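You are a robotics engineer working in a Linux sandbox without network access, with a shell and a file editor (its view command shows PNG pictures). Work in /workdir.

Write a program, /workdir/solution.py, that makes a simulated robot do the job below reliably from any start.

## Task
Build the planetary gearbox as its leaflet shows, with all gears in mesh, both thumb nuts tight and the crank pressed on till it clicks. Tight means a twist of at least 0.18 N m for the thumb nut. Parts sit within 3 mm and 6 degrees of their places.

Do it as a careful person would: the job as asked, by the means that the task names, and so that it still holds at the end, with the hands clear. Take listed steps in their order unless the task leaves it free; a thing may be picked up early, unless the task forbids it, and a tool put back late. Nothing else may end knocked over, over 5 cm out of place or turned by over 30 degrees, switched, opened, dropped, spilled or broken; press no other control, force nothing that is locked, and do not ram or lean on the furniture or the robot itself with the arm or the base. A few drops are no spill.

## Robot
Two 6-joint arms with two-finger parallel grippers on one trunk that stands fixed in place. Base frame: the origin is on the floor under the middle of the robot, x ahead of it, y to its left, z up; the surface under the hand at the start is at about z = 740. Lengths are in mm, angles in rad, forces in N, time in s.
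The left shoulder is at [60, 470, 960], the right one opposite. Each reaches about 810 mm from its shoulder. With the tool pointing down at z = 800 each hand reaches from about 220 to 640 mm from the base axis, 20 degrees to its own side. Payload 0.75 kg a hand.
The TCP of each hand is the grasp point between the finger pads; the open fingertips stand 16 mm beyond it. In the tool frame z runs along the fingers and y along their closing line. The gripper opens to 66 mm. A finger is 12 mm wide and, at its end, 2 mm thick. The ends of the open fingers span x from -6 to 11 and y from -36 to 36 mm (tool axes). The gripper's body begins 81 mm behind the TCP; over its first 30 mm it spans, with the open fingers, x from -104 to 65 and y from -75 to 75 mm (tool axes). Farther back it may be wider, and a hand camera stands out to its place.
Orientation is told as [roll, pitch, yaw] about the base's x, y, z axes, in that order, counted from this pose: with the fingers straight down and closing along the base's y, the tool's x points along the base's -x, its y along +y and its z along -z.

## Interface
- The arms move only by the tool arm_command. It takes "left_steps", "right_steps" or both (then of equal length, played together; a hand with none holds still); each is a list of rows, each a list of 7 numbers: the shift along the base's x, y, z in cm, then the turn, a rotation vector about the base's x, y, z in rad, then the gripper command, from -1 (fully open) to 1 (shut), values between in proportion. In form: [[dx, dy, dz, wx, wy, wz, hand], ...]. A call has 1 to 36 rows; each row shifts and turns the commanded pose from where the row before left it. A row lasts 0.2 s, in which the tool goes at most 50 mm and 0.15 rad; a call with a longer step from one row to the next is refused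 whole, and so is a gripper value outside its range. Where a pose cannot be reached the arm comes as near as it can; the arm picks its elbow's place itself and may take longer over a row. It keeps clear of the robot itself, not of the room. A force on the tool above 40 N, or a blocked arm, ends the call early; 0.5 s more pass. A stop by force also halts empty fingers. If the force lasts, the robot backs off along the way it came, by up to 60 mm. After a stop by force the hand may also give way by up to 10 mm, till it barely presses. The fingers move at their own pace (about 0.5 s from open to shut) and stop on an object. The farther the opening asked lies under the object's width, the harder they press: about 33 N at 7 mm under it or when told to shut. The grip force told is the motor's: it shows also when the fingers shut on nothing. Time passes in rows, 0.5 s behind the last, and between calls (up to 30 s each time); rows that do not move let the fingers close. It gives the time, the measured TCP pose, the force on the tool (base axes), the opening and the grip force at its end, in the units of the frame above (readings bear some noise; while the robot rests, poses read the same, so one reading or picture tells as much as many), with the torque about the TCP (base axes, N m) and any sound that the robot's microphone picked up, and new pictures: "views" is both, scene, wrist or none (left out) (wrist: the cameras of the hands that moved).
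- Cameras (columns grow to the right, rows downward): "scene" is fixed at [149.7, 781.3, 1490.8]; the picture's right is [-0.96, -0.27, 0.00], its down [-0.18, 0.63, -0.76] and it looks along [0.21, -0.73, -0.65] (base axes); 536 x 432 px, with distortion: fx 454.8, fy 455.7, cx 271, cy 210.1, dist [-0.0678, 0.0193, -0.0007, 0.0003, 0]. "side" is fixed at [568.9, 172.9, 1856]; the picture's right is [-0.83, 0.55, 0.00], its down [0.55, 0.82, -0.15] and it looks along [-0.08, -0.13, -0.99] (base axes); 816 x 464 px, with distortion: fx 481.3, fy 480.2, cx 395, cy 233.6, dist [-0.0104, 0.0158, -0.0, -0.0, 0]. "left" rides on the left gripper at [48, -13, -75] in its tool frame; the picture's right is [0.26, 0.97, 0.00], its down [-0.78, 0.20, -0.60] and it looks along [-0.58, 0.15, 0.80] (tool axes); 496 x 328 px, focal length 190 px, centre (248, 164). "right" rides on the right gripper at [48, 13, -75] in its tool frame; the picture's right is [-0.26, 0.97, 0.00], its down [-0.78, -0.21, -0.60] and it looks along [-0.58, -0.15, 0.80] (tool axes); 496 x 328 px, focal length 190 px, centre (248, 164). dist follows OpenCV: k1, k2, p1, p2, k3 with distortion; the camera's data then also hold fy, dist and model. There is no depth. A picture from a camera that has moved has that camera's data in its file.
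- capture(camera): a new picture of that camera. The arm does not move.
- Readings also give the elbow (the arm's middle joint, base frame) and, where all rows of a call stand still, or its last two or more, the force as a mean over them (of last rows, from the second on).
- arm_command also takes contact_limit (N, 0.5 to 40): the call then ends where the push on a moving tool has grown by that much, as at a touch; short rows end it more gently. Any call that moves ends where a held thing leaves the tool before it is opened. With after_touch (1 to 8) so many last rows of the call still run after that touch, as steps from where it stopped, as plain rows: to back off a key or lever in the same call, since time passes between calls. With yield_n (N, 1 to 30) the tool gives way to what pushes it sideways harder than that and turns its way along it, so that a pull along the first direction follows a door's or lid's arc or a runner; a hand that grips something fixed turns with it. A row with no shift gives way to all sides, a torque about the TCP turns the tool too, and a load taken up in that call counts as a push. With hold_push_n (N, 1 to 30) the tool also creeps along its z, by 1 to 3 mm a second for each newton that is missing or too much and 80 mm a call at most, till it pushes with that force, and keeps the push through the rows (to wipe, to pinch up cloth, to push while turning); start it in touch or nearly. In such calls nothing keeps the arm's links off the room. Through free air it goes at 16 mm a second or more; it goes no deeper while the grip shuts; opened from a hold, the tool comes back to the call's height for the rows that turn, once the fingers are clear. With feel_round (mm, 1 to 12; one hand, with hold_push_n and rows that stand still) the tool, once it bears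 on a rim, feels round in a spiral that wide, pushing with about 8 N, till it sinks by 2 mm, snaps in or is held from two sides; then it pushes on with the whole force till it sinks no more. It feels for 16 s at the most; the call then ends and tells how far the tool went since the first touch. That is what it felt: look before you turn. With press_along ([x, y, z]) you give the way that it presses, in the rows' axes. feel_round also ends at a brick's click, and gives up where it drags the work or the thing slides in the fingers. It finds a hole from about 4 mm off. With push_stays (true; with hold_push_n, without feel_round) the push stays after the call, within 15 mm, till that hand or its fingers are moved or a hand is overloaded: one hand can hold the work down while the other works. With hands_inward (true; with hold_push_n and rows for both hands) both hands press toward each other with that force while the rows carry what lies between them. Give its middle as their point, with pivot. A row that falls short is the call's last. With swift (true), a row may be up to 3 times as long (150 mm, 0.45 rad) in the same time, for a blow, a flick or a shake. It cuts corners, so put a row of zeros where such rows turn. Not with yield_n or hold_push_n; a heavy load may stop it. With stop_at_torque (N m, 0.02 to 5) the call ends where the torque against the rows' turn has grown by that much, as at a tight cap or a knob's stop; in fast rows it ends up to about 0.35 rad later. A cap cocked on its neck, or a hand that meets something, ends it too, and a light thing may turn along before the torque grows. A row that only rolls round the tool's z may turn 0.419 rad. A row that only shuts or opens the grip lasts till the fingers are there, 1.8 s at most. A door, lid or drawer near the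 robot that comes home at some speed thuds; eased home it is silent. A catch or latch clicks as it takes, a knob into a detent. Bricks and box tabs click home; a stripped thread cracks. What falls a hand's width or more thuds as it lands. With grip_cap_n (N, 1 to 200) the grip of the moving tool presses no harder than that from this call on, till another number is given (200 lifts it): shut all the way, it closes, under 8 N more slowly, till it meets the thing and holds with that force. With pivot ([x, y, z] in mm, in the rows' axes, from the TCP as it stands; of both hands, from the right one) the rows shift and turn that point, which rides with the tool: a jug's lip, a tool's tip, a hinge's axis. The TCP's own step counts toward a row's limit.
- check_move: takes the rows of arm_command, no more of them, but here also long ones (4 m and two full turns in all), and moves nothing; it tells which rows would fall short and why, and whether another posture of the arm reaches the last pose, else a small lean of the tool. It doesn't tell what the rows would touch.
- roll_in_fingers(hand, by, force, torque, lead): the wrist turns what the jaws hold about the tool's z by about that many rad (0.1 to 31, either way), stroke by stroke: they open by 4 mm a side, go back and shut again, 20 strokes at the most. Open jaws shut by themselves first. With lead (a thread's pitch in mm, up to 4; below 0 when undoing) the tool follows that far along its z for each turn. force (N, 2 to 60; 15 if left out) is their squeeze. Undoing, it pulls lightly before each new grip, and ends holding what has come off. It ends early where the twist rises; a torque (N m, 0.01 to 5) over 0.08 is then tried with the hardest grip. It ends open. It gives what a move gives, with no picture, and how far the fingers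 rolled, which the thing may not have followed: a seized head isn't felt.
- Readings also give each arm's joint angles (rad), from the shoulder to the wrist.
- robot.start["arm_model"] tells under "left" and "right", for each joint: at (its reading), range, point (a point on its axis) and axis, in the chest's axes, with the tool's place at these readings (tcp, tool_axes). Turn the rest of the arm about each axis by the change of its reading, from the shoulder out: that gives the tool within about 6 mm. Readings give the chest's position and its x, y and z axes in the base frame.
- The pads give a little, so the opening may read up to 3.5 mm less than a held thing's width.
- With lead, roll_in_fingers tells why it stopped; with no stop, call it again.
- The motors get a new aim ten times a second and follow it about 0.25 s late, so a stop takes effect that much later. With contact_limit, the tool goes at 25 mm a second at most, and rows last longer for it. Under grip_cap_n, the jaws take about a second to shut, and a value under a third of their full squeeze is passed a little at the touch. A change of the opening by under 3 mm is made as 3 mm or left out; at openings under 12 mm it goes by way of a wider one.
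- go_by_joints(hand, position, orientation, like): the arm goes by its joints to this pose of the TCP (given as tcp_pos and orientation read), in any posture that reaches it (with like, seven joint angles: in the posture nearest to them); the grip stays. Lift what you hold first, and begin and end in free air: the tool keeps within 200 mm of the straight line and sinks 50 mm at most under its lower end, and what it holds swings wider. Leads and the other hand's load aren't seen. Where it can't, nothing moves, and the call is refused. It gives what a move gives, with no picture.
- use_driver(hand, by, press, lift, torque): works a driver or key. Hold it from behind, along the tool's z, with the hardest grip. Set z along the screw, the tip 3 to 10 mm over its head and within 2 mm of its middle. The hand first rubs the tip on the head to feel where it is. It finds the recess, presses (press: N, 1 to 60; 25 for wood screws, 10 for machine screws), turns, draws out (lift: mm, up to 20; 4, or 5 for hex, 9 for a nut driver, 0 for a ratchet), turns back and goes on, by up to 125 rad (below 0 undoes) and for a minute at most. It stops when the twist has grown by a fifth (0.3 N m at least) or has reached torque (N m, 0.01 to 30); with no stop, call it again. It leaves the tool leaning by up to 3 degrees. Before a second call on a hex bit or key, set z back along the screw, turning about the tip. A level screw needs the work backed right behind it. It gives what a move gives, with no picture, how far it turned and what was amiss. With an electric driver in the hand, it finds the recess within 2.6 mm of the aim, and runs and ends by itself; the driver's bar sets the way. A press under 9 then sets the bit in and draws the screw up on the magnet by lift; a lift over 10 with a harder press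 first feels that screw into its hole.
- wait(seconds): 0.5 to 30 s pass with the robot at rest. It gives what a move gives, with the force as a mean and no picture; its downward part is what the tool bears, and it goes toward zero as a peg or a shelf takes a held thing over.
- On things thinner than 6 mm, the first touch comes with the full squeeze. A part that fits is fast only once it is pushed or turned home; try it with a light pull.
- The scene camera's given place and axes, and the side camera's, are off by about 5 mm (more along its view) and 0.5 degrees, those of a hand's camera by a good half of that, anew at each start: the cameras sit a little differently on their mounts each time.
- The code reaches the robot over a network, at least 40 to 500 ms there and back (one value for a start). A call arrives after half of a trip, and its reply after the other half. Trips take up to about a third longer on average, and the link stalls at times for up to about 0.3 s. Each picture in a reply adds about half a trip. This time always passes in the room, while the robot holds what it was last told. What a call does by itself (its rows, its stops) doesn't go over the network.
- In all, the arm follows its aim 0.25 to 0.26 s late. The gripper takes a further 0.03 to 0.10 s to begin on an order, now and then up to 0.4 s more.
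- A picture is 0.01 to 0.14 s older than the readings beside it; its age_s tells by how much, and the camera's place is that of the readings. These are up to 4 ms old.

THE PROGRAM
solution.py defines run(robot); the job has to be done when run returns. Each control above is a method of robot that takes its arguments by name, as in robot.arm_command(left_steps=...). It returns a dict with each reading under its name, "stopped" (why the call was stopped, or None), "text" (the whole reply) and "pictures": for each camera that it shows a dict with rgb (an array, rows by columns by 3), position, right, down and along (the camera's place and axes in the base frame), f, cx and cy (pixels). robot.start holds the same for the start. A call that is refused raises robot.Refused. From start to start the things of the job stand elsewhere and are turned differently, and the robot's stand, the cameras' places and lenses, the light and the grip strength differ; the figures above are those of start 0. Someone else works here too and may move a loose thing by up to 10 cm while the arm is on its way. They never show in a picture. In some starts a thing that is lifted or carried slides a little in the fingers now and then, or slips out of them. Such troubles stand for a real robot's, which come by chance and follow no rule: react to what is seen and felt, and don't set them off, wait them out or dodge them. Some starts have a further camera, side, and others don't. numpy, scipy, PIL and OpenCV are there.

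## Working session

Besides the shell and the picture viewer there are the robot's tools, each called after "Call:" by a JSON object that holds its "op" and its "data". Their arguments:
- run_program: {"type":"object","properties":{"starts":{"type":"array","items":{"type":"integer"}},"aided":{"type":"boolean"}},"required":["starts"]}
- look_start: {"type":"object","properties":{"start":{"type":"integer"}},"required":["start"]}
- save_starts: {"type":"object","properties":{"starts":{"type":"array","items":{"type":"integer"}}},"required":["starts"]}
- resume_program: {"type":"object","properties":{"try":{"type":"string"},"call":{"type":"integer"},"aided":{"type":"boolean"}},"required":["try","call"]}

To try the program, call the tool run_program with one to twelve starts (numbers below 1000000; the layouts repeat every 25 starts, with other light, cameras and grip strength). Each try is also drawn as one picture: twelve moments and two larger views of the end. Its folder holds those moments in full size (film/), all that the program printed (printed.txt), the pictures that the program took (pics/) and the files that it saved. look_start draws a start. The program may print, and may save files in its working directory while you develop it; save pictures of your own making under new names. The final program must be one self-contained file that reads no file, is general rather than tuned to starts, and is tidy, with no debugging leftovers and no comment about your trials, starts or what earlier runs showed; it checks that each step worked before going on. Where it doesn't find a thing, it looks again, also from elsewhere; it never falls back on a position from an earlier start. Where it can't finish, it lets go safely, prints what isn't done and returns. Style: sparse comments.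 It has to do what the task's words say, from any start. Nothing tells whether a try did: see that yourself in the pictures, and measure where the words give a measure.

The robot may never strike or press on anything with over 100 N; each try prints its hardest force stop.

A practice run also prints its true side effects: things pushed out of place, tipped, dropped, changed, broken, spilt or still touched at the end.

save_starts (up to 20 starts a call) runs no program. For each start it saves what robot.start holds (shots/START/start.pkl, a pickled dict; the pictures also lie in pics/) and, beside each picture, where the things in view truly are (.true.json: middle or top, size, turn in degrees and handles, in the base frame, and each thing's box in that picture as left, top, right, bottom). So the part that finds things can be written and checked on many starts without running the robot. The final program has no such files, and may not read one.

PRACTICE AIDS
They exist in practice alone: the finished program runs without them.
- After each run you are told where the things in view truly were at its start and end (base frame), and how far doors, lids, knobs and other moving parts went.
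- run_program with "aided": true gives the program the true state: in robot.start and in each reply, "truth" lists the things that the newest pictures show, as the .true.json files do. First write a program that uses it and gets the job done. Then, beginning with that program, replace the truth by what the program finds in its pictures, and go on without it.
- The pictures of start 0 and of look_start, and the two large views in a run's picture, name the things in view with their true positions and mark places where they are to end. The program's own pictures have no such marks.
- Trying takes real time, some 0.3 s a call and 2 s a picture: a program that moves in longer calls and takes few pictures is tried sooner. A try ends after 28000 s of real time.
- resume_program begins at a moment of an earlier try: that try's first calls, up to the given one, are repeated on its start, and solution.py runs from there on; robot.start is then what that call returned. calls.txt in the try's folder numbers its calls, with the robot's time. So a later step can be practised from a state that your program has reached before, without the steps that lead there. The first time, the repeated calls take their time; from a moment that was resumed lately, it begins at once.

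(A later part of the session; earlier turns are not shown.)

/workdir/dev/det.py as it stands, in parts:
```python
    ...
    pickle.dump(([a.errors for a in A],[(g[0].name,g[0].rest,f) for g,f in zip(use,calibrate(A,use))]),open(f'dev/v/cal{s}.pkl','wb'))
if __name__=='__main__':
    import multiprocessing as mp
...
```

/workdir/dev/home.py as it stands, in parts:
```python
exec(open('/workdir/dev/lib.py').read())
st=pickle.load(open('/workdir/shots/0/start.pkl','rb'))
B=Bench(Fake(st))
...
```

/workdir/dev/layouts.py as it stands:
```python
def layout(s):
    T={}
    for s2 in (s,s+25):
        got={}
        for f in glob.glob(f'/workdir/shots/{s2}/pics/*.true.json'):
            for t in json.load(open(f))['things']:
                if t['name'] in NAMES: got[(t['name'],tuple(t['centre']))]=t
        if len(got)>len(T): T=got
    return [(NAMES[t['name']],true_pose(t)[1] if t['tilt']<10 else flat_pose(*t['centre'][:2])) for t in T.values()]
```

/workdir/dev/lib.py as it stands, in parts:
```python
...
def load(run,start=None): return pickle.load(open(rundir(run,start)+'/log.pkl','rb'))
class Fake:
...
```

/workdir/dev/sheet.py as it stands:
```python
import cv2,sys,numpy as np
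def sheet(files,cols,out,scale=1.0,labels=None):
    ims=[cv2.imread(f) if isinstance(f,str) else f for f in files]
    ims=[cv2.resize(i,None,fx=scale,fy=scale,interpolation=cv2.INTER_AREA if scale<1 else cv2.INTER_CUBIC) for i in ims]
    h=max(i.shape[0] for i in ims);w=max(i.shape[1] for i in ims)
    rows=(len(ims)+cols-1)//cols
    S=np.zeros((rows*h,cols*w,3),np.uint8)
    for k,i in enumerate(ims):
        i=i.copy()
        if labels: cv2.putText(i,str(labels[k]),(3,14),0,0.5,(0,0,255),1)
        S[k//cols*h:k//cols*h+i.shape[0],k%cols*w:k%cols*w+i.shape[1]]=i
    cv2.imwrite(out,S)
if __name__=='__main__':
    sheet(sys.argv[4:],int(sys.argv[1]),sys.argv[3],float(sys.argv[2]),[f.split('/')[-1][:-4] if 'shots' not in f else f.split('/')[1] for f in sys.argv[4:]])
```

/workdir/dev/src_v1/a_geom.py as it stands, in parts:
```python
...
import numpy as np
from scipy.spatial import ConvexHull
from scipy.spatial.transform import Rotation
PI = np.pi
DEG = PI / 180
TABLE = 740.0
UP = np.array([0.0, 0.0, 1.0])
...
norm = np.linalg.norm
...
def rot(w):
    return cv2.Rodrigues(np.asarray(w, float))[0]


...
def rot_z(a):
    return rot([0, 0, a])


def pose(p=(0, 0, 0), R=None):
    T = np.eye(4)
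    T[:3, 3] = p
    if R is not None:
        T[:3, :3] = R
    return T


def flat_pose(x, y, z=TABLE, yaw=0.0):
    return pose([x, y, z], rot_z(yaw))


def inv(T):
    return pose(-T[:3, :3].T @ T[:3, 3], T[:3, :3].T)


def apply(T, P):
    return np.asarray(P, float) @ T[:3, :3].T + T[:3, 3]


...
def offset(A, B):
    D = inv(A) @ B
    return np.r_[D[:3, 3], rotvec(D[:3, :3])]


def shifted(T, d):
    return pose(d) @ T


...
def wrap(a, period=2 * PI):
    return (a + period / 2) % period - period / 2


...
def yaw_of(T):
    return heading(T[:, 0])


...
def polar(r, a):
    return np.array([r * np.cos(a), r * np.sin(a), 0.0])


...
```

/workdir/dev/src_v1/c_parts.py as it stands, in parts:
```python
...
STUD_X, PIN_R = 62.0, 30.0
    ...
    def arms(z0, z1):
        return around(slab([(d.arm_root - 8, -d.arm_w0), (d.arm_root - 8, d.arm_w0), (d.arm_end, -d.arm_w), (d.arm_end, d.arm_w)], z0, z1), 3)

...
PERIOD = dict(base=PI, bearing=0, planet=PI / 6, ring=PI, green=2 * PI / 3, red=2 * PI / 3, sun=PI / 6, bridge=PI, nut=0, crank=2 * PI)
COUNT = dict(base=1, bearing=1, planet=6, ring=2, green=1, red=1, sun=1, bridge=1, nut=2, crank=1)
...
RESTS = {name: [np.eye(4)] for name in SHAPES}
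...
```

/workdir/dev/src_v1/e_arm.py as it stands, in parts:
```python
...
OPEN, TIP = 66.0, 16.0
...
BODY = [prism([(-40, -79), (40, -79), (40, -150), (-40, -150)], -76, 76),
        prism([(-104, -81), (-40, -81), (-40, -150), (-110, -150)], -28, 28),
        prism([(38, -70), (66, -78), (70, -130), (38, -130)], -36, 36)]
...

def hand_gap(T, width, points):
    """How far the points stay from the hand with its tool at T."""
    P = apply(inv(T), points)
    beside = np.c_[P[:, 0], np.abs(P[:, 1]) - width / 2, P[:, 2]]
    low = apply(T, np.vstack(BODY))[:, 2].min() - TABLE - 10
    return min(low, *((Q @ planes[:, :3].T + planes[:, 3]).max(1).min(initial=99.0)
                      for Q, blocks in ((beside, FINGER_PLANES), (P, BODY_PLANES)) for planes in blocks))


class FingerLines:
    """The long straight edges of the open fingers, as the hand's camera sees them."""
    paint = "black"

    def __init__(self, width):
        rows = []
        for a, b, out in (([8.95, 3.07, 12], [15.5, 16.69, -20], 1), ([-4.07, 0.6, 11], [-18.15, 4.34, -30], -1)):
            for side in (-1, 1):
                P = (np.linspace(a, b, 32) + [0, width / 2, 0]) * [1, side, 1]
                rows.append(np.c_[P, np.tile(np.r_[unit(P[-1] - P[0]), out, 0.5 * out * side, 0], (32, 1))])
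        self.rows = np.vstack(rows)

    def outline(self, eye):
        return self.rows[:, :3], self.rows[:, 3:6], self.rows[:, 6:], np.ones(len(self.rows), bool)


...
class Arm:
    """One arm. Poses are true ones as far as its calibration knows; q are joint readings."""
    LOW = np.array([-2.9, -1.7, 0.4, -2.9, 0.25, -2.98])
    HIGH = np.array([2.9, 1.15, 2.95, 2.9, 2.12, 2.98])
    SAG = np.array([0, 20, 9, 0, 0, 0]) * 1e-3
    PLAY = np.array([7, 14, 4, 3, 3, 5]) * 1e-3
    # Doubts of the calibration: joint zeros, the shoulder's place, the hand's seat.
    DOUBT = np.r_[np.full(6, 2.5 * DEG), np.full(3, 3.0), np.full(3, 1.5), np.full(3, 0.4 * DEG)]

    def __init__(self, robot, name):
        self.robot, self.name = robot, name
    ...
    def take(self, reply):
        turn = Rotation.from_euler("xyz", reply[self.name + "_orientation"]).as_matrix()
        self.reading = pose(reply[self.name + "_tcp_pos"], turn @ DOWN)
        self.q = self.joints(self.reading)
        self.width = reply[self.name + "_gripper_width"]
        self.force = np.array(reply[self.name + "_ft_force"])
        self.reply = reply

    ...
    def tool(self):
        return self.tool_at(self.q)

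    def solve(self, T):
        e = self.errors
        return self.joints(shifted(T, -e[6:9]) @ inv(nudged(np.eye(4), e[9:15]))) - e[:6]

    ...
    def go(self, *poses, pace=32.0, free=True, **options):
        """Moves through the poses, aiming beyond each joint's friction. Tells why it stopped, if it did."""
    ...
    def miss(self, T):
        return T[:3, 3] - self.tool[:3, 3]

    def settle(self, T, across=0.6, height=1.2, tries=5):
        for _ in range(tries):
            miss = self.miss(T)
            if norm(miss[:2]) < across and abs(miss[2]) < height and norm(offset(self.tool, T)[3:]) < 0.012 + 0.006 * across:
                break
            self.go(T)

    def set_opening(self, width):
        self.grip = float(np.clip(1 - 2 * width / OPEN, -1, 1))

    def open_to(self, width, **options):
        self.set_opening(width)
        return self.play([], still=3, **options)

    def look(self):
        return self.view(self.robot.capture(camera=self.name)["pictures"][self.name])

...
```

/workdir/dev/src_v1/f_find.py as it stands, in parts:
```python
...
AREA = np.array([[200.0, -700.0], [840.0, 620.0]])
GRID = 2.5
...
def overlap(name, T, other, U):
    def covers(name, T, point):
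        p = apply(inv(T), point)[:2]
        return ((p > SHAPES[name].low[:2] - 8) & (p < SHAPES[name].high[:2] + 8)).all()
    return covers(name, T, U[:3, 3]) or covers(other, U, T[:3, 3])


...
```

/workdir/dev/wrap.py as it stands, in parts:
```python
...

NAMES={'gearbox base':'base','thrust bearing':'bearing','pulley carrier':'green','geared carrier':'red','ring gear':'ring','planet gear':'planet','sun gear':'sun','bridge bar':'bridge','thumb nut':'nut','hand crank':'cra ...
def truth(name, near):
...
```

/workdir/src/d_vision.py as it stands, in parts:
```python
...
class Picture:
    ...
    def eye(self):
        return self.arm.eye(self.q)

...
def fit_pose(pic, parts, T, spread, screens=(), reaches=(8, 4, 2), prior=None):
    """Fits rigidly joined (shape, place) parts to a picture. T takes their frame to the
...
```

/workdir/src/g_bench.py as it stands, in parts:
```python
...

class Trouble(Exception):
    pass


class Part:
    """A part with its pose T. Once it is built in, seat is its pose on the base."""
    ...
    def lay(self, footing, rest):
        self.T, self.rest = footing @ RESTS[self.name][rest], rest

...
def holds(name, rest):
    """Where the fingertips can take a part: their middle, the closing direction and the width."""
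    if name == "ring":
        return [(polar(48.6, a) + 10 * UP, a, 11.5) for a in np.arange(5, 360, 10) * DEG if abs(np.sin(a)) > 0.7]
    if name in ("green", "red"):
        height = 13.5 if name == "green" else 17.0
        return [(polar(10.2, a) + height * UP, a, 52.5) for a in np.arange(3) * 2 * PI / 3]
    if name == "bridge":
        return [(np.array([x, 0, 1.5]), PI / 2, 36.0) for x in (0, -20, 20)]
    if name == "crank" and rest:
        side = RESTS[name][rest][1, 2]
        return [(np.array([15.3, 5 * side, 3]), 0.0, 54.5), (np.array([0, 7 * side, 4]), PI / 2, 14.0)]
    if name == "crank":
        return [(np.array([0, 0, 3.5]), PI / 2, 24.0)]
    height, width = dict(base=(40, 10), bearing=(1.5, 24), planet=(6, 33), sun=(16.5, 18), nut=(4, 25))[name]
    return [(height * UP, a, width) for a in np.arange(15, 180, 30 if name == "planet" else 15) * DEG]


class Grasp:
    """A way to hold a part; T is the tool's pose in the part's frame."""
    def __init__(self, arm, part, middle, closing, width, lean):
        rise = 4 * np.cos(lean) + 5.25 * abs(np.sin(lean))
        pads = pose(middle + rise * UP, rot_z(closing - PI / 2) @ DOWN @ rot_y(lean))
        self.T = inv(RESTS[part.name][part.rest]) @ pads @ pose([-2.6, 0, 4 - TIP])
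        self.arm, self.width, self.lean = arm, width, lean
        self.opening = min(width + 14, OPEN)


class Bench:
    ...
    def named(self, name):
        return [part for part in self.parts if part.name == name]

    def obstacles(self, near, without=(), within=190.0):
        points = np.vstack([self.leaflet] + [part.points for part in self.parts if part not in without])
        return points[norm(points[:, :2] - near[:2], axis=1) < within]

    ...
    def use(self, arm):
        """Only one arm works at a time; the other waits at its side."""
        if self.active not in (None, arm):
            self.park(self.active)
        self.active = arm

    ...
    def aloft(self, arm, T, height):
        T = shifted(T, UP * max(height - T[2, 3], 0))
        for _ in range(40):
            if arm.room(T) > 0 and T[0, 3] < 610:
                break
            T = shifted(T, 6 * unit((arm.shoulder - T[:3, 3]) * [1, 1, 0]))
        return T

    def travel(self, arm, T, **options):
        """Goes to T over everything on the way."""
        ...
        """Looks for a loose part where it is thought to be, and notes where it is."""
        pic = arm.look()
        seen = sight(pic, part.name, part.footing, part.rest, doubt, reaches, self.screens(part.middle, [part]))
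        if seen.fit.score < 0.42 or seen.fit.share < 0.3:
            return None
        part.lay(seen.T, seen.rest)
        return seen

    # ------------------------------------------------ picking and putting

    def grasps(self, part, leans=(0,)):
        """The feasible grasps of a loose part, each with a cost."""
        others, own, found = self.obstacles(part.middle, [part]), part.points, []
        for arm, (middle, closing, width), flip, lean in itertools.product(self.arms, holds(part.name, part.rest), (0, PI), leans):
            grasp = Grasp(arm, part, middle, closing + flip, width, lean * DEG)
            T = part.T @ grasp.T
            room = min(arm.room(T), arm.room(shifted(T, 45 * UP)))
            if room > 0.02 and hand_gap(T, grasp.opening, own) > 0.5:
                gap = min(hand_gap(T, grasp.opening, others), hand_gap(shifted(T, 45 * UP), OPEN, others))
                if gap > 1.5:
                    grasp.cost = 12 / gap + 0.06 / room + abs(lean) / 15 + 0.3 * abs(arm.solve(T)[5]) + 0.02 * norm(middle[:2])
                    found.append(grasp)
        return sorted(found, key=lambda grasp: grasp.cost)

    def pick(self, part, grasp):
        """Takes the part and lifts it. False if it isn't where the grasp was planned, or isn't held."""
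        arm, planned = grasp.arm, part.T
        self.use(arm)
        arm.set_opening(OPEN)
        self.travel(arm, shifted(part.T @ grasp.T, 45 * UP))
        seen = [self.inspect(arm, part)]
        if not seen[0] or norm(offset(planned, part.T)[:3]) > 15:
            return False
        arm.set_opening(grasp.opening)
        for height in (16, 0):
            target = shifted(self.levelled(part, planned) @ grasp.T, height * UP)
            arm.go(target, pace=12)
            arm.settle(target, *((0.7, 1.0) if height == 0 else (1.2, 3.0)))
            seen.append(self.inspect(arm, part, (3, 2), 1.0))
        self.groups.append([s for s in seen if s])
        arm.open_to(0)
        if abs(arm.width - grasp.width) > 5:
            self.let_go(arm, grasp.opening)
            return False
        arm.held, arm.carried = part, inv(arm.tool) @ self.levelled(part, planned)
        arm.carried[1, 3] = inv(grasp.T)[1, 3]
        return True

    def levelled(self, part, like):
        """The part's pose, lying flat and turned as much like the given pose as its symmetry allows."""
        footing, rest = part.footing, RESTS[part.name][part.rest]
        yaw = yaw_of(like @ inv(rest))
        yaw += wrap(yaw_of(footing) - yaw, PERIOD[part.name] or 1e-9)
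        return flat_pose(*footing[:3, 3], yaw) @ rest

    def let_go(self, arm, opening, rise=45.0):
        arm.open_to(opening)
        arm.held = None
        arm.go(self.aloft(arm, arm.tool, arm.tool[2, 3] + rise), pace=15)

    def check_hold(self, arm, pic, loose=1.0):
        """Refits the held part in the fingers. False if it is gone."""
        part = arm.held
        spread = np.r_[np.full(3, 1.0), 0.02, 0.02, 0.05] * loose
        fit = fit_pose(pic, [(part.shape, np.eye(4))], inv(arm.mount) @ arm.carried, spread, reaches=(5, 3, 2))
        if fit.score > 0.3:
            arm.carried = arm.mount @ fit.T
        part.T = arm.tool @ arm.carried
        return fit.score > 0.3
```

```bash
cd /workdir; python3 - <<'E'
s=open('src/g_bench.py').read()
a=s.index('    # ------------------------------------------------ picking and putting')
s=s[:a]+'''    # ------------------------------------------------ picking and putting

    def reach_cost(self, arm, T, opening, others, rise=45.0):
        """How awkward it is to bring the hand down to T; infinite where it can't be done."""
        room = min(arm.room(T), arm.room(shifted(T, rise * UP)))
        gap = min(hand_gap(T, opening, others), hand_gap(shifted(T, 45 * UP), OPEN, others)) if room > 0.02 else 0
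        return 12 / gap + 0.1 / room + 0.3 * abs(arm.solve(T)[5]) if gap > 1.5 else np.inf

    def grasps(self, part, leans=(0,)):
        """The feasible grasps of a loose part, the best first."""
        others, own, found = self.obstacles(part.middle, [part]), part.points, []
        for arm, (middle, closing, width), flip, lean in itertools.product(self.arms, holds(part.name, part.rest), (0, PI), leans):
            grasp = Grasp(arm, part, middle, closing + flip, width, lean * DEG)
            T = part.T @ grasp.T
            grasp.cost = self.reach_cost(arm, T, grasp.opening, others) + abs(lean) / 15 + 0.02 * norm(middle[:2])
            if grasp.cost < np.inf and hand_gap(T, grasp.opening, own) > 0.5:
                found.append(grasp)
        return sorted(found, key=lambda grasp: grasp.cost)

    def pick(self, part, grasp):
        """Closes the fingers on the part."""
        arm, planned = grasp.arm, part.T
        self.use(arm)
        arm.set_opening(OPEN)
        self.travel(arm, shifted(part.T @ grasp.T, 45 * UP))
        seen = [self.inspect(arm, part)]
        if not seen[0] or norm(offset(planned, part.T)[:3]) > 15:
            raise Trouble(f"the {part.name} isn't where it was")
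        arm.set_opening(grasp.opening)
        for height in (16, 0):
            target = shifted(self.levelled(part, planned) @ grasp.T, height * UP)
            arm.go(target, pace=12)
            arm.settle(target, *((0.7, 1.0) if height == 0 else (1.2, 3.0)))
            seen.append(self.inspect(arm, part, (3, 2), 1.0))
        self.groups.append([s for s in seen if s])
        arm.open_to(0)
        if abs(arm.width - grasp.width) > 5:
            self.let_go(arm, grasp.opening)
            raise Trouble(f"the {part.name} wasn't gripped")
        arm.held, arm.carried = part, inv(arm.tool) @ self.levelled(part, planned)
        arm.carried[1, 3] = inv(grasp.T)[1, 3]

    def levelled(self, part, like):
        """The part's pose, lying flat and turned as much like the given pose as its symmetry allows."""
        footing, rest = part.footing, RESTS[part.name][part.rest]
        yaw = yaw_of(like @ inv(rest))
        yaw += wrap(yaw_of(footing) - yaw, PERIOD[part.name] or 1e-9)
        return flat_pose(*footing[:3, 3], yaw) @ rest

    def let_go(self, arm, opening, rise=45.0):
        arm.open_to(opening)
        arm.held = None
        arm.go(self.aloft(arm, arm.tool, arm.tool[2, 3] + rise), pace=15)

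    def check_hold(self, arm, pic):
        """Refits the held part in the fingers."""
        part = arm.held
        spread = np.r_[np.full(3, 1.0), 0.01, 0.01, 0.05]
        fit = fit_pose(pic, [(part.shape, np.eye(4))], inv(arm.mount) @ arm.carried, spread, reaches=(5, 3, 2))
        if arm.width < 3:
            arm.held = None
            raise Trouble(f"the {part.name} slipped out of the fingers")
        if fit.score > 0.3:
            arm.carried = arm.mount @ fit.T
        part.T = arm.tool @ arm.carried

    def lower(self, arm, T, step=8.0):
        """Lowers the tool to T in short steps, and tells how far above it something stopped it."""
        while True:
            height = max(-arm.miss(T)[2] - step, -2.5)
            arm.go(shifted(T, height * UP), pace=4, free=False)
            if height < -2 or -arm.miss(T)[2] > height + 4.5:
                return -arm.miss(T)[2]

    def put(self, arm, T, opening):
        """Puts the held part down on the table, at the pose T."""
        part = arm.held
        self.travel(arm, shifted(T, 25 * UP) @ inv(arm.carried))
        self.check_hold(arm, arm.look())
        self.lower(arm, T @ inv(arm.carried))
        part.T = arm.tool @ arm.carried
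        self.let_go(arm, opening)

    def spots(self, part, keep_out):
        """Free places on the table within easy reach, the best first."""
        taken = np.vstack([self.leaflet[self.leaflet[:, 2] < TABLE + 130], keep_out] + [p.points for p in self.parts if p is not part])
        radius = norm(part.points[:, :2] - part.footing[:2, 3], axis=1).max()
        grid = np.array(list(itertools.product(np.arange(285 + radius, 570, 15), np.arange(-480 + radius, 360 - radius, 15))))
        clear = cKDTree(taken[:, :2]).query(grid)[0] - radius
        far = np.min([norm(grid - arm.shoulder[:2], axis=1) for arm in self.arms], 0)
        cost = 40 / np.clip(clear, 1, 50) + norm(grid - part.T[:2, 3], axis=1) / 300 + np.maximum(far - 520, 0) / 40
        order = np.argsort(cost)
        spots = []
        for spot in grid[order[clear[order] > 16]]:
            if all(norm(spot - other) > 35 for other in spots):
                spots.append(spot)
        return spots

    def placings(self, part, grasp, spot, tips=(None,)):
        """Poses at the spot in which the part, so held, can be put down: as it lies, or tipped up."""
        others, found = self.obstacles(spot, [part]), []
        for yaw, tip in itertools.product(yaw_of(part.footing) + np.arange(0, 360, 20) * DEG, tips):
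            T = flat_pose(*spot, yaw=yaw) @ (RESTS[part.name][part.rest] if tip is None else pose(R=rot([tip, 0, 0])))
            if tip is not None:
                lowest = np.vstack([part.shape.skin, apply(grasp.T, [[-2.5, 0, TIP], [8, 0, TIP]])])
                T = shifted(T, UP * (TABLE - apply(T, lowest)[:, 2].min()))
            turn = abs(grasp.arm.solve(T @ grasp.T)[5] - grasp.arm.solve(part.T @ grasp.T)[5])
            found.append((self.reach_cost(grasp.arm, T @ grasp.T, grasp.opening, others) + 0.3 * turn + 5 * abs(tip or 0), T))
        return [T for cost, T in sorted(found, key=lambda pair: pair[0]) if cost < np.inf]

    def plan_move(self, part, grasps, keep_out, serves, tips=(None,)):
        """A grasp and a place for the part, if possible one that serves what comes next."""
        spots, fallback = self.spots(part, keep_out), None
        for grasp in [g for arm in self.arms for g in [g for g in grasps if g.arm is arm][:4]]:
            pass
        for grasp, spot in sorted(itertools.product(range(min(len(grasps), 6)), range(min(len(spots), 40))), key=lambda p: 6 * p[0] + p[1]):
            for T in self.placings(part, grasps[grasp], spots[spot], tips)[:4]:
                was = part.T, part.rest
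                part.lay(flat_pose(*spots[spot], yaw=yaw_of(T)), part.rest if tips[0] is None else 0)
                good = serves(part)
                part.T, part.rest = was
                if good:
                    return grasps[grasp], T
                fallback = fallback or (grasps[grasp], T)
        if not fallback:
            raise Trouble(f"there is no way to move the {part.name}")
        return fallback

    def move_aside(self, part, keep_out, serves):
        grasp, T = self.plan_move(part, self.grasps(part, LEANS), keep_out, serves)
        self.pick(part, grasp)
        self.put(grasp.arm, T, grasp.opening)
        part.T = self.levelled(part, part.T)
        self.inspect(grasp.arm, part)
'''
s=s.replace('''        for grasp in [g for arm in self.arms for g in [g for g in grasps if g.arm is arm][:4]]:
            pass
''','')
s=s.replace("class Trouble(Exception):","LEANS = (0, 10, -10, 20, -20, 28, -28, 36, -36, 44, -44)\n\n\nclass Trouble(Exception):")
s=s.replace("self.T = inv(RESTS[part.name][part.rest]) @ pads @ pose([-2.6, 0, 4 - TIP])","self.T = inv(RESTS[part.name][part.rest]) @ pads @ pose([0 if part.name == \"nut\" and not lean else -2.6, 0, 4 - TIP])")
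open('src/g_bench.py','w').write(s)
s=open('src/a_geom.py').read()
s=s.replace("import ConvexHull","import ConvexHull, cKDTree")
open('src/a_geom.py','w').write(s)
E
cat > src/h_job.py <<'E'


# ---------------------------------------------------------------- the job

ORDER = ["bearing", "green", "ring", *["planet"] * 3, "red", "ring", *["planet"] * 3, "sun", "bridge", "nut", "nut", "crank"]
# The height of each part's underside on the base, and how far above it the part first meets its guide.
SEAT = dict(bearing=[6], green=[15], ring=[28, 48], planet=[34] * 3 + [56] * 3, red=[34], sun=[56], bridge=[68], nut=[76, 76], crank=[78])
ENTRY = dict(bearing=[55], green=[46], ring=[64, 44], planet=[14] * 3 + [12] * 3, red=[27], sun=[14], bridge=[24], nut=[16, 16], crank=[14])
PLATE = np.array([78.0, 55.0])


class Job(Bench):
    @property
    def base(self):
        bases = self.named("base")
        if not bases:
            raise Trouble("the base wasn't found")
        return bases[0]

    def built(self, name):
        return [part for part in self.named(name) if part.seat is not None]

    def loose(self, name=None):
        return [part for part in self.parts if part.seat is None and part.name != "base" and name in (None, part.name)]

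    # ------------------------------------------------ bringing the base within reach of both arms

    def home_cost(self, T):
        """Zero where both arms reach the post from above, and an arm with a nut on its side reaches both studs."""
        sides = {np.sign(nut.T[1, 3]) for nut in self.named("nut")} or {1}
        yaw = min(max(abs(wrap(yaw_of(T) - side * 35 * DEG, PI)) - 22 * DEG, 0) for side in sides)
        return max(norm(T[:2, 3] - [352, 0]) - 15, 0) / 20 + yaw / (10 * DEG)

    @staticmethod
    def way(A, B, steps):
        turn = wrap(yaw_of(B) - yaw_of(A))
        return [flat_pose(*(A[:2, 3] + s * (B - A)[:2, 3]), yaw=yaw_of(A) + s * turn) for s in np.linspace(0, 1, steps)]

    def in_the_way(self, goal):
        way, found = self.way(self.base.T, goal, 9), []
        for part in self.loose():
            points = part.points[::5]
            gaps = [(np.abs(apply(inv(T), points)[:, :2]) - PLATE).max(1).min() for T in way]
            if (gaps < np.r_[0, 8, np.full(6, 14), 22]).any():
                found.append(part)
        return found

    def plan_base(self):
        """The next move of the base: its grasp, its goal and the parts that lie in the way."""
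        base, plans = self.base, []
        grasps = self.grasps(base, LEANS)
        for x, y, yaw in itertools.product((345, 352, 359), (-7, 0, 7), np.arange(-170, 181, 10) * DEG):
            goal = flat_pose(x, y, yaw=yaw)
            turn = abs(wrap(yaw - yaw_of(base.T)))
            if turn < 100 * DEG:
                blockers, home = self.in_the_way(goal), self.home_cost(goal)
                plans.append((len(blockers) + 0.3 * turn + (home + 3) * (home > 0) + norm([x - 352, y]) / 30, goal, blockers))
        for _, goal, blockers in sorted(plans, key=lambda plan: plan[0]):
            for grasp in grasps:
                if all(grasp.arm.room(shifted(T, 40 * UP) @ grasp.T) > 0.03 for T in self.way(base.T, goal, 5)[:0:-1]):
                    return grasp, goal, blockers
        raise Trouble("the base is out of reach")

    def bring_base(self):
        for _ in range(14):
            if self.home_cost(self.base.T) < 0.5:
                self.base.seat = np.eye(4)
                return
            grasp, goal, blockers = self.plan_base()
            if blockers:
                keep_out = np.vstack([apply(T, self.base.shape.skin) for T in self.way(self.base.T, goal, 9)])
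                movable = [part for part in blockers if self.grasps(part, LEANS)] or blockers
                self.move_aside(movable[0], keep_out, lambda part: self.grasps(part))
            else:
                self.move_base(grasp, goal)
        raise Trouble("the base couldn't be brought within reach")

    def move_base(self, grasp, goal):
        """Carries the base by its post, just off the table."""
        base, arm = self.base, grasp.arm
        self.pick(base, grasp)
        lag, way = arm.lag.copy(), self.way(base.T, goal, 6)
        for T in [way[0]] * 2 + way + [goal]:
            arm.go(shifted(T, 7 * UP) @ inv(arm.carried), pace=10)
        arm.lag = lag
        arm.go(goal @ inv(arm.carried), pace=3, free=False)
        base.T = self.levelled(base, arm.tool @ arm.carried) if False else arm.tool @ arm.carried
        base.T = flat_pose(*base.T[:2, 3], yaw=yaw_of(base.T))
        self.let_go(arm, grasp.opening, 70)
        if not self.inspect(arm, base):
            raise Trouble("the base isn't where it was put")

    # ------------------------------------------------ seats

    def seats(self, name):
        """The poses on the base that the next part of this kind may take."""
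        level = len(self.built(name))
        z, turns = SEAT[name][level], np.arange(0, 360, 30) * DEG
        if name in ("ring", "bridge"):
            return [flat_pose(0, 0, z, yaw) for yaw in (0, PI)]
        if name == "nut":
            far = np.sign(self.base.T[0, 0])
            return [flat_pose((-far if level else far) * STUD_X, 0, z, yaw) for yaw in turns]
        if name in ("red", "sun"):
            carrier = self.built("green" if name == "red" else "red")[0]
            return [flat_pose(0, 0, z, 4 * yaw_of(carrier.seat) + yaw) for yaw in turns]
        if name == "planet":
            carrier = self.built("green" if level < 3 else "red")[0]
            pins = [yaw_of(carrier.seat) + k * 2 * PI / 3 for k in range(3)]
            free = [a for a in pins if all(norm(p.seat[:3, 3] - polar(PIN_R, a) - z * UP) > 15 for p in self.built(name))]
            return [flat_pose(*polar(PIN_R, a)[:2], z, 15 * DEG - 2 * a + yaw) for a in free for yaw in turns]
        return [flat_pose(0, 0, z, yaw) for yaw in turns]

    def best_seat(self, part, arm, hold, opening):
        """The cost and the pose of the handiest seat for a part with the tool at hold."""
        others = self.obstacles(self.base.middle, [part])
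        rise = ENTRY[part.name][len(self.built(part.name))] + 25
        return min(((self.reach_cost(arm, self.base.T @ seat @ hold, opening, others, rise), seat)
                    for seat in self.seats(part.name)), key=lambda pair: pair[0])

    def plan_fit(self, parts):
        """The best way to take one of these parts straight to its seat: the part and its grasp, or None."""
        plans = []
        for part in parts:
            grasps = [] if part.rest else self.grasps(part)
            for arm in self.arms:
                for grasp in [g for g in grasps if g.arm is arm][:6]:
                    plans.append((grasp.cost + self.best_seat(part, arm, grasp.T, grasp.width + 7)[0], part, grasp))
        cost, *plan = min(plans, key=lambda plan: plan[0], default=[np.inf])
        return plan if cost < np.inf else None

    def fetch(self, name):
        """Takes a part of this kind in a grasp that can seat it, after moving or turning it where need be."""
        for _ in range(5):
            parts = self.loose(name)
            if not parts:
                raise Trouble(f"the {name} wasn't found")
            plan = self.plan_fit(parts)
            if plan:
                self.pick(*plan)
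                return plan
            part = min(parts, key=lambda p: min((g.cost for g in self.grasps(p, LEANS)), default=np.inf))
            if not part.rest:
                self.move_aside(part, np.zeros((0, 3)), lambda p: self.plan_fit([p]))
            elif self.tipping_grasps(part):
                self.tip_up(part)
            else:
                self.move_aside(part, np.zeros((0, 3)), self.tipping_grasps)
        raise Trouble(f"the {name} can't be taken to its seat")

    def tipping_grasps(self, part):
        return [g for g in self.grasps(part, (44, -44, 30, -30)) if g.T[2, 2] < -0.45 and abs(g.T[0, 1]) > 0.9]

    def tip_up(self, part):
        """Turns the crank from its side onto its underside."""
        side = np.sign(RESTS[part.name][part.rest][2, 1])
        tips = [side * a * DEG for a in (0, 8, 17)]
        grasp, T = self.plan_move(part, self.tipping_grasps(part), np.zeros((0, 3)), lambda p: self.plan_fit([p]), tips)
        self.pick(part, grasp)
        self.put(grasp.arm, T, grasp.opening)
        part.lay(flat_pose(*part.T[:2, 3], yaw=yaw_of(part.T)), 0)
        if not self.inspect(grasp.arm, part):
            raise Trouble("the crank didn't stand up")

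    # ------------------------------------------------ fitting

    def place_all(self, T):
        for part in self.parts:
            if part.seat is not None:
                part.T = T @ part.seat

    def locate(self, arm, reaches=(5, 3, 2)):
        """Refits the gearbox, the turn of its top carrier and the held part, from one picture."""
        pic = arm.look()
        back = inv(pic.eye)
        if arm.held:
            self.check_hold(arm, pic)
        built = [part for part in self.parts if part.seat is not None]
        fixed = [part for part in built if part.name in ("base", "ring", "bridge")]

        def screens(without):
            return [(p.shape, back @ p.T) for p in built + [arm.held] if p and p not in without]
        level = back @ flat_pose(*self.base.T[:3, 3], yaw_of(self.base.T))
        fit = fit_pose(pic, [(p.shape, p.seat) for p in fixed], level, [6, 6, 2, 0.008, 0.008, 0.1], screens(fixed), reaches)
        if fit.score < 0.3:
            raise Trouble("the base isn't where it was")
        self.place_all(pic.eye @ fit.T)
        for carrier in (self.built("red") or self.built("green"))[:1 - len(self.built("bridge"))]:
            fit = fit_pose(pic, [(carrier.shape, np.eye(4))], back @ carrier.T, [0.3, 0.3, 0.3, 0.003, 0.003, 0.1], screens([carrier]), reaches)
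            if fit.score > 0.3:
                carrier.seat = flat_pose(*carrier.seat[:3, 3], yaw_of(inv(back @ self.base.T) @ fit.T))
        self.place_all(self.base.T)

    def nearest_seat(self, name, seat):
        return min(self.seats(name), key=lambda other: norm(offset(seat, other) * [1, 1, 1, 30, 30, 30]))

    def line_up(self, part, grasp):
        """Brings the held part just over its guide. Gives its seat."""
        arm, entry = grasp.arm, ENTRY[part.name][len(self.built(part.name))]
        cost, seat = self.best_seat(part, arm, inv(arm.carried), grasp.width + 7)

        def target(height):
            return shifted(self.base.T @ seat, (entry + height) * UP) @ inv(arm.carried)
        self.travel(arm, target(25))
        self.locate(arm, (8, 4, 2))
        for height in (12, 4, 4):
            seat = self.nearest_seat(part.name, seat)
            arm.go(target(height), pace=8)
            arm.settle(target(height), *((0.4, 1.5) if height < 5 else (1.5, 3)))
            self.locate(arm)
        seat = self.nearest_seat(part.name, seat)
        arm.settle(target(4), 0.4, 1.5)
        return seat

    def fit(self, name):
        part, grasp = self.fetch(name)
        arm = grasp.arm
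        seat = self.line_up(part, grasp)
        short = self.lower(arm, self.base.T @ seat @ inv(arm.carried))
        self.report(part, seat, short)
        if short > 4:
            raise Trouble(f"the {name} doesn't go in")
        part.seat, part.T = seat, self.base.T @ seat
        self.let_go(arm, grasp.width + 7, TABLE + 115 - part.T[2, 3])
        self.locate(arm)
E
sed -i 's/        base.T = self.levelled(base, arm.tool @ arm.carried) if False else arm.tool @ arm.carried/        base.T = arm.tool @ arm.carried/' src/h_job.py
cat > dev/dry.py <<'E'
exec(open('/workdir/dev/lib.py').read());exec(open('/workdir/dev/layouts.py').read())
st=pickle.load(open('/workdir/shots/0/start.pkl','rb'))
class Dry(Job):
    def pick(s,part,g):
        g.arm.held,g.arm.carried=part,inv(g.T);s.ev.append(f"{part.name[:2]}{g.arm.name[0].upper()}"+(f"{g.lean/DEG:.0f}" if g.lean else ''))
    def put(s,arm,T,o): arm.held.T=T;arm.held=None;s.ev[-1]='('+s.ev[-1]+')'
    def inspect(s,*a): return True
    def move_base(s,g,goal): s.base.T=goal;s.ev.append(f"[base{g.arm.name[0]}{g.lean/DEG:.0f} {yaw_of(goal)/DEG:.0f}]")
    def fit(s,name):
        part,g=s.fetch(name);c,seat=s.best_seat(part,g.arm,g.T,g.width+7)
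        part.seat,part.T=seat,s.base.T@seat;g.arm.held=None
        if c+g.cost>8: s.ev[-1]+=f'!{g.cost:.0f}+{c:.0f}'
def crank_true(s):
    for s2 in (s,s+25):
        for f in glob.glob(f'/workdir/shots/{s2}/pics/*.true.json'):
            for t in json.load(open(f))['things']:
                if t['name']=='hand crank': return t
if __name__=='__main__':
  for k in map(int,sys.argv[1:]):
    B=Dry(Fake(st));B.ev=[];t0=time.time()
    for n,T in layout(k):
        if n=='crank':
            t=crank_true(k);F=flat_pose(*t['centre'][:2],yaw=t['yaw']*DEG)
            B.parts.append(Part(n,F@pose([-15,10,0]),2))
        else: B.parts.append(Part(n,T))
    B.leaflet=apply(flat_pose(735,0),[[0.55*z-3,y,z] for y in np.arange(-220,221,8) for z in np.arange(0,270,12)])
    try:
        B.bring_base()
        for n in ORDER:
            if B.loose(n): B.fit(n)
            else: B.ev.append('-'+n)
    except (Trouble,IndexError) as e: B.ev.append('FAIL '+str(e))
    print(k,len(B.parts),f'{time.time()-t0:.0f}s',' '.join(B.ev),flush=True)
E
python3 dev/dry.py 0 1 2 3 4 5
```

```text
0 16 9s (reR) (plR-10) (suR) FAIL there is no way to move the bridge
1 16 4s (reL) (brR) [baser-20 -150] FAIL there is no way to move the bearing
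2 16 4s (suL) FAIL there is no way to move the bridge
3 16 1s FAIL there is no way to move the bridge
4 16 4s (suL) FAIL there is no way to move the bridge
Still running in the background as job /tmp/bash_jobs.1000/e940c5478a4a (pid 2859).
```

```bash
cd /workdir; cat /tmp/bash_jobs.1000/e940c5478a4a/stdout; kill -- -$(cat /tmp/bash_jobs.1000/e940c5478a4a/pid); python3 - <<'E'
exec(open('/workdir/dev/lib.py').read());exec(open('/workdir/dev/layouts.py').read())
from collections import Counter
for k in range(25):
    c=Counter(n for n,T in layout(k));print(k,{n:COUNT[n]-c[n] for n in COUNT if COUNT[n]!=c[n]},end=' ')
E
```

```text
0 16 9s (reR) (plR-10) (suR) FAIL there is no way to move the bridge
1 16 4s (reL) (brR) [baser-20 -150] FAIL there is no way to move the bearing
2 16 4s (suL) FAIL there is no way to move the bridge
3 16 1s FAIL there is no way to move the bridge
4 16 4s (suL) FAIL there is no way to move the bridge
0 {'crank': 1} 1 {'nut': 1} 2 {'crank': 1} 3 {'crank': 1} 4 {'crank': 1} 5 {'crank': 1} 6 {'crank': 1} 7 {'crank': 1} 8 {'crank': 1} 9 {'crank': 1} 10 {'crank': 1} 11 {'crank': 1} 12 {'crank': 1} 13 {'crank': 1} 14 {'crank': 1} 15 {'crank': 1} 16 {'crank': 1} 17 {'crank': 1} 18 {'crank': 1} 19 {'crank': 1} 20 {'crank': 1} 21 {'crank': 1} 22 {'crank': 1} 23 {'crank': 1} 24 {'crank': 1} 
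```

```bash
cd /workdir; python3 - <<'E'
s=open('src/g_bench.py').read()
a=s.index('    def spots(self')
s=s[:a]+'''    def spots(self, part, keep_out, rest):
        """Footings at which the part would lie clear of everything, with their costs."""
        free = np.zeros(((AREA[1] - AREA[0]) / GRID).astype(int), np.uint8)

        def cell(P):
            return tuple(np.moveaxis(np.clip(((P[..., :2] - AREA[0]) / GRID).astype(int), 0, np.array(free.shape) - 1), -1, 0))
        (x0, x1), (y0, y1) = cell(PUT_AREA)
        free[x0:x1, y0:y1] = 1
        for P in [self.leaflet[self.leaflet[:, 2] < TABLE + 130], *keep_out] + [p.points for p in self.parts if p is not part]:
            cv2.fillConvexPoly(free, cv2.convexHull(np.int32(np.c_[cell(P)[::-1]])), 0)
        away = cv2.distanceTransform(free, cv2.DIST_L2, 3) * GRID
        outline = apply(RESTS[part.name][rest], part.shape.skin) * [1, 1, 0]
        outline = outline[np.unique((outline / 8).round(), axis=0, return_index=True)[1]]
        grid = np.array(list(itertools.product(*(np.arange(a, b, 15) for a, b in PUT_AREA.T))))
        far = np.min([norm(grid - arm.shoulder[:2], axis=1) for arm in self.arms], 0)
        effort = norm(grid - part.T[:2, 3], axis=1) / 300 + np.maximum(far - 530, 0) / 25
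        found = []
        for yaw in yaw_of(part.footing) + np.arange(0, 360, 20) * DEG:
            clear = away[cell(grid[:, None] + (outline @ rot_z(yaw).T)[:, :2])].min(1)
            cost = effort + 40 / np.clip(clear, 1, 45) + 0.3 * abs(wrap(yaw - yaw_of(part.footing)))
            found += [(cost[k], flat_pose(*grid[k], yaw=yaw)) for k in np.flatnonzero(clear > 14)]
        return sorted(found, key=lambda pair: pair[0])

    def plan_move(self, part, grasps, keep_out, serves, tips=()):
        """A grasp and a pose to put the part down in, if possible one that serves what comes next.
        With tips it is to stand up there, short of upright by one of these angles."""
        rest, plans = 0 if tips else part.rest, []
        spots = self.spots(part, keep_out, rest)
        for grasp in [g for arm in self.arms for g in [g for g in grasps if g.arm is arm][:4]]:
            ways = [(5 * abs(tip), self.tipped(part, grasp, tip)) for tip in tips] or [(0, RESTS[part.name][rest])]
            taken = []
            for (cost, footing), (extra, way) in itertools.product(spots, ways):
                T = footing @ way @ grasp.T
                if norm(T[:3, 3] - 200 * T[:3, 2] - grasp.arm.shoulder) > 603 or any(norm(T - U) < 25 for U in taken):
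                    continue
                extra += self.reach_cost(grasp.arm, T, grasp.opening, self.obstacles(T[:3, 3], [part])) if grasp.arm.room(T) > 0.02 else np.inf
                if extra < np.inf:
                    plans.append((grasp.cost + cost + extra, grasp, footing, footing @ way))
                    taken.append(T)
                    if len(taken) > 7:
                        break
        if not plans:
            raise Trouble(f"there is no way to move the {part.name}")
        plans.sort(key=lambda plan: plan[0])
        was = part.T, part.rest
        for _, grasp, footing, T in plans[:20] + plans[:1]:
            part.lay(footing, rest)
            if serves(part):
                break
        part.T, part.rest = was
        return grasp, T

    @staticmethod
    def tipped(part, grasp, tip):
        """The part's pose over its footing when it is tipped about its x and rests on an edge or a fingertip."""
        T = pose(R=rot([tip, 0, 0]))
        lowest = np.vstack([part.shape.skin, apply(grasp.T, [[-2.5, 0, TIP], [8, 0, TIP]])])
        return shifted(T, -UP * apply(T, lowest)[:, 2].min())

    def move_aside(self, part, serves, keep_out=()):
        grasp, T = self.plan_move(part, self.grasps(part, LEANS), keep_out, serves)
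        self.pick(part, grasp)
        self.put(grasp.arm, T, grasp.opening)
        part.lay(flat_pose(*part.footing[:2, 3], yaw=yaw_of(part.footing)), part.rest)
        self.inspect(grasp.arm, part)
'''
s=s.replace("LEANS = (0,","PUT_AREA = np.array([[258.0, -500.0], [640.0, 385.0]])\nLEANS = (0,")
open('src/g_bench.py','w').write(s)
s=open('src/a_geom.py').read()
s=s.replace("import ConvexHull, cKDTree","import ConvexHull")
open('src/a_geom.py','w').write(s)
s=open('src/h_job.py').read()
s=s.replace("keep_out = np.vstack([apply(T, self.base.shape.skin) for T in self.way(self.base.T, goal, 9)])","keep_out = [apply(T, self.base.shape.skin * [1.08, 1.1, 1]) for T in self.way(self.base.T, goal, 9)]")
s=s.replace("self.move_aside(movable[0], keep_out, lambda part: self.grasps(part))","self.move_aside(movable[0], self.grasps, keep_out)")
s=s.replace("self.move_aside(part, np.zeros((0, 3)), ","self.move_aside(part, ")
s=s.replace("self.tipping_grasps(part), np.zeros((0, 3)),","self.tipping_grasps(part), (),")
open('src/h_job.py','w').write(s)
s=open('dev/dry.py').read()
s=s.replace("    B.leaflet=apply","""    rng=np.random.default_rng(k)
    for n in ('crank','nut'):
      while len(B.named(n))<COUNT[n]:
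        F=flat_pose(rng.uniform(290,640),rng.uniform(-300,300),yaw=rng.uniform(0,6.3));p=Part(n,F,2*(n=='crank'))
        if min(norm(q.points[::3,None,:2]-p.points[None,::9,:2],axis=2).min() for q in B.parts)>25 and not any(overlap(q.name,q.T,n,F) for q in B.parts): B.parts.append(p)
    B.leaflet=apply""")
open('dev/dry.py','w').write(s)
E
(timeout 250 python3 dev/dry.py 0 1 2 3 4 5 > /tmp/a.txt 2>&1 & timeout 250 python3 dev/dry.py 6 7 8 9 10 11 > /tmp/b.txt 2>&1; wait); cat /tmp/a.txt /tmp/b.txt
```

```text
0 17 128s (reR) (plR-10) (suR) (brL) [basel0 -130] beR (grR-36) grR riL (plR) (plR) (plR) (plR) (plR) FAIL the planet can't be taken to its seat
1 17 5s (reL) (brR) [baser-20 -150] FAIL there is no way to move the bearing
2 17 111s (suL) (brL) [basel0 -160] (beR-36) beR (grR-36) grR riL (plR) (plR) (plR) (plR) (plR) FAIL the planet can't be taken to its seat
3 17 3s (brR) [baser-20 -130] FAIL there is no way to move the bearing
6 17 122s (plR) (brL) [basel-10 20] (beL-36) beL grR riL (plR) (plR) (plR) (plR) (plR) FAIL the planet can't be taken to its seat
7 17 92s (brR) [basel-10 -130] beR grR riL (plR) (plR) (plR) (plR) (plR) FAIL the planet can't be taken to its seat
```

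```bash
cd /workdir; python3 - <<'E'
s=open('src/e_arm.py').read()
a=s.index('def hand_gap');b=s.index('class FingerLines')
s=s[:a]+'''def hand_gap(T, width, points, enough=15.0):
    """How far the points stay from the hand with its tool at T."""
    P = apply(inv(T), points)
    P[:, 1] = np.abs(P[:, 1])
    beside = P[(P[:, 1] < width / 2 + 26 + enough) & (np.abs(P[:, 0]) < 28 + enough) & (P[:, 2] < TIP + enough)] - [0, width / 2, 0]
    behind = P[P[:, 2] < enough - 70]
    low = apply(T, np.vstack(BODY))[:, 2].min() - TABLE - 10
    return min(low, *((Q @ planes[:, :3].T + planes[:, 3]).max(1).min(initial=enough)
                      for Q, blocks in ((beside, FINGER_PLANES), (behind, BODY_PLANES)) for planes in blocks))


'''+s[b:]
open('src/e_arm.py','w').write(s)
s=open('src/h_job.py').read()
s=s.replace("self.base.T @ seat @ hold, opening, others, rise)","self.base.T @ shifted(seat, DROP.get(part.name, 0) * UP) @ hold, opening, others, rise, 0.2)")
s=s.replace("PLATE = ","DROP = dict(planet=4.0)\nPLATE = ")
s=s.replace("grasp.width + 7","grasp.width + 5")
s=s.replace("for grasp in [g for g in grasps if g.arm is arm][:6]:","for grasp in [g for g in grasps if g.arm is arm][:1 if PERIOD[part.name] < 1 else 6]:")
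open('src/h_job.py','w').write(s)
s=open('src/g_bench.py').read()
s=s.replace("def reach_cost(self, arm, T, opening, others, rise=45.0):","def reach_cost(self, arm, T, opening, others, rise=45.0, least=1.5):")
s=s.replace("return 12 / gap + 0.1 / room + 0.3 * abs(arm.solve(T)[5]) if gap > 1.5 else np.inf","return 12 / (gap + 1.5 - least) + 0.1 / room + 0.3 * abs(arm.solve(T)[5]) if gap > least else np.inf")
s=s.replace("planet=(6, 33)","planet=(7, 33)")
open('src/g_bench.py','w').write(s)
E
sed -i 's/g.width+7/g.width+5/' dev/dry.py
python3 - <<'E'
exec(open('/workdir/dev/lib.py').read());exec(open('/workdir/dev/layouts.py').read())
for k in range(25):
    print(k,[(n[:2],*T[:2,3].astype(int).tolist()) for n,T in layout(k) if min(norm(T[:2,3]-[60,470]),norm(T[:2,3]-[60,-470]))>690])
E
```

```text
0 []
1 [('be', 652, -61)]
2 []
3 [('be', 652, -77)]
4 [('pl', 730, -280)]
5 [('pl', 635, -69)]
6 []
7 [('re', 601, 35)]
8 []
9 [('re', 608, -45)]
10 [('pl', 644, -65)]
11 []
12 []
13 [('nu', 612, 24)]
14 []
15 []
16 []
17 [('gr', 615, -59), ('nu', 636, 47)]
18 [('nu', 618, 34)]
19 []
20 []
21 []
22 [('su', 733, -291)]
23 []
24 [('ba', 617, 36), ('gr', 752, -320), ('pl', 691, -169)]
```

```bash
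cd /workdir; cat > /tmp/d.py <<'E'
exec(open('/workdir/dev/dry.py').read().split("if __name__")[0])
B=Dry(Fake(st));B.ev=[]
for n,T in layout(3): B.parts.append(Part(n,T))
B.leaflet=apply(flat_pose(735,0),[[0.55*z-3,y,z] for y in np.arange(-220,221,8) for z in np.arange(0,270,12)])
p=B.named('bearing')[0];arm=B.arms[1]
print([(q.name,q.T[:2,3].astype(int).tolist()) for q in B.parts if norm(q.middle-p.middle)<170])
for (m,c,w),flip,lean in itertools.product(holds('bearing',0),(0,PI),(36,44,-44)):
    g=Grasp(arm,p,m,c+flip,w,lean*DEG);T=p.T@g.T
    if arm.room(T)>0: print(round((c+flip)/DEG),lean,np.array([arm.room(T),arm.room(shifted(T,45*UP)),hand_gap(T,g.opening,B.obstacles(p.middle,[p])),hand_gap(T,g.opening,p.points)]))
E
python3 /tmp/d.py
```

```text
[('bearing', [652, -77]), ('red', [614, -228]), ('planet', [534, -187])]
165 44 [ 0.01  0.11 -9.13 -9.13]
345 -44 [ 0.01  0.1  12.83  6.78]
```

```bash
cd /workdir; sed -i 's/LOW = np.array(\[-2.9, -1.7, 0.4, -2.9, 0.25, -2.98\])/LOW = np.array([-2.9, -1.7, 0.4, -2.9, 0.16, -2.98])/' src/e_arm.py; sed -i 's/^LEANS = .*/LEANS = (0, 12, -12, 22, -22, 29, -29, 35, -35, 40, -40, 44, -44)/' src/g_bench.py
(OMP_NUM_THREADS=1 timeout 400 python3 dev/dry.py 0 1 2 3 4 5 6 7 8 9 10 11 12 > /tmp/a.txt 2>&1 & OMP_NUM_THREADS=1 timeout 400 python3 dev/dry.py 13 14 15 16 17 18 19 20 21 22 23 24 > /tmp/b.txt 2>&1; wait); cat /tmp/a.txt /tmp/b.txt
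```

```text
0 17 38s (reR) (plR) (suR) (brL) [basel0 -130] beR (grR-35) grR riL plR plR plR reR riL plR (plL-12) plL (plR-35) plR suR brL nuL (nuL-29) nuL (crR30) crR
1 17 4s (reL) (brR) [baser-22 -150] FAIL there is no way to move the bearing
2 17 38s (suL) (brR-12) [basel0 -160] (beR-35) beR (grR-35) grR riL plR plR plR reR riL (plR-12) plR (plL-22) plL (plR-35) plR suL brR nuL (nuL-29) nuL (crR-44) crR
3 17 3s (brR) [baser-22 -130] FAIL there is no way to move the bearing
4 17 9s (suL) (brL) [baser-22 -140] beL (grR-29) grR riL plR plR plR!1+8 reR riL!6+5 plR (plR-12) plR (plR-40) plR suL brL nuL nuL FAIL there is no way to move the crank
5 17 30s (beR) (brL) [basel0 -130] beR grR riL plR plR (plR-22) plR reR riL (plR-29) plR (plL-35) plL (plR-44) plR suL brL nuL (nuL-22) nuL (crL30) crL
6 17 39s (plR) (brL) [basel-12 20] (beL-35) beL grR riL plR plR plR (reR-35) reR riL plR plR (plR-12) plR suR brL nuL nuL FAIL there is no way to move the crank
7 17 28s (brR) [basel-12 -130] beR grR riL plR plR plR (reL-44) reL riL plR (plR-12) plR (plR-12) plR suR brR (nuL-12) nuL (nuL-22) nuL (crL30) crL
8 17 31s (reR) (plR) (brL) [basel-12 -160] beR (grR-22) grR riL plR plR plR reR riL plR (plR-12) plR (plR-22) plR suR brL nuL nuL (crL30) crL
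9 17 25s (brR) [baser-12 -130] beR grR riL plR plR plR (reR-44) reR riL plR plR (plR-29) plR suR brR nuL (nuL-22) nuL (crL-12) FAIL there is no way to move the crank
10 17 31s (riL) (brR) (crL) [baser0 -130] (beR-29) beR grR riL plR plR plR reR riL (plR-12) plR (plR-22) plR (plR-44) plR suR brR nuL nuL (crL) (crL30) crL
11 17 36s (plR) (brL) (crR) [basel-22 20] beR grR riL plR plR plR reR riL plR plR (plR-22) plR suR brL nuL nuL (crR30) crR
12 17 31s (reL) (plR) (brL) [basel-22 20] (beR-12) beR grR riL plR plR plR reL riL plR plR (plR-35) plR suR brL nuL nuL (crR) (crR30) crR
13 17 31s (brL) [basel0 50] beR (grR-29) grR riL plR plR plR reR riL plR plR plR (suR-12) suR brL nuL (nuL-44) nuL (crR30) crR
14 17 35s (reR) (brR) [baser-29 -160] beR grR riL plR plR plR reR riL plR plR (plR-35) plR suR brR nuL nuL (crR30) crR
15 17 25s [baser-29 40] beL (grR-12) grR riL plR plR plR!1+7 reR riL plR plR (plR-12) plR suR brL nuL (nuL-22) nuL (crL30) crL
16 17 28s (brR) [basel0 -130] (beL-22) beL grR riL plR plR plR (reR-22) reR riL plR plR (plR-29) plR (suR-12) suR brR nuL nuL (crL-40) (crL) (crL30) crL
17 17 7s (reR) (plL) [basel0 -130] (beL-22) beL (grR-44) grR riL plL plR plR reR riL plR plR!4+4 plR!4+4 suR brL nuL FAIL there is no way to move the nut
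18 17 28s (plR) [basel-12 30] beR (grR-22) grR riL plR plR plR reR riL plR (plR-12) plR (plR-22) plR suR brL nuL (nuL-44) nuL (crL-12) (crL30) crL
19 17 27s (reR) (brL) [basel-22 50] beR grR riL plR plR plR reR riL plR plR plR suR brL nuL (nuL-22) nuL (crL30) crL
20 17 38s (grR) (brR) [basel0 50] beL grR riL plL plR plR (reL-12) reL riL plR plR plR (suR-12) suR brR nuL nuL (crR) FAIL there is no way to move the crank
21 17 20s (riL) (suL) (crR) [baser0 -130] (beR-22) beR grR riL plR plR plR reR riL plR plR (plR-22) plR suL brR nuL (nuR-35) nuR (crR) (crR) (crR) (crR) (crR) FAIL the crank can't be taken to its seat
22 17 37s (riL) (brR) [baser-12 50] beR (grR-12) grR riL plR plR plR reR riL plR (plR-29) plR (plR-29) plR (suR-40) suR brR nuL (nuL-12) nuL (crL-12) (crL30) crL
23 17 33s (plR) (plL) [basel0 30] beL grR riL plR plL plR reR riL plR plR (plR-22) plR suR brL nuL (nuL-12) nuL (crR-44) crR
24 17 5s (beR) (plL-12) (brL) [basel-44 -160] beR FAIL there is no way to move the green
```

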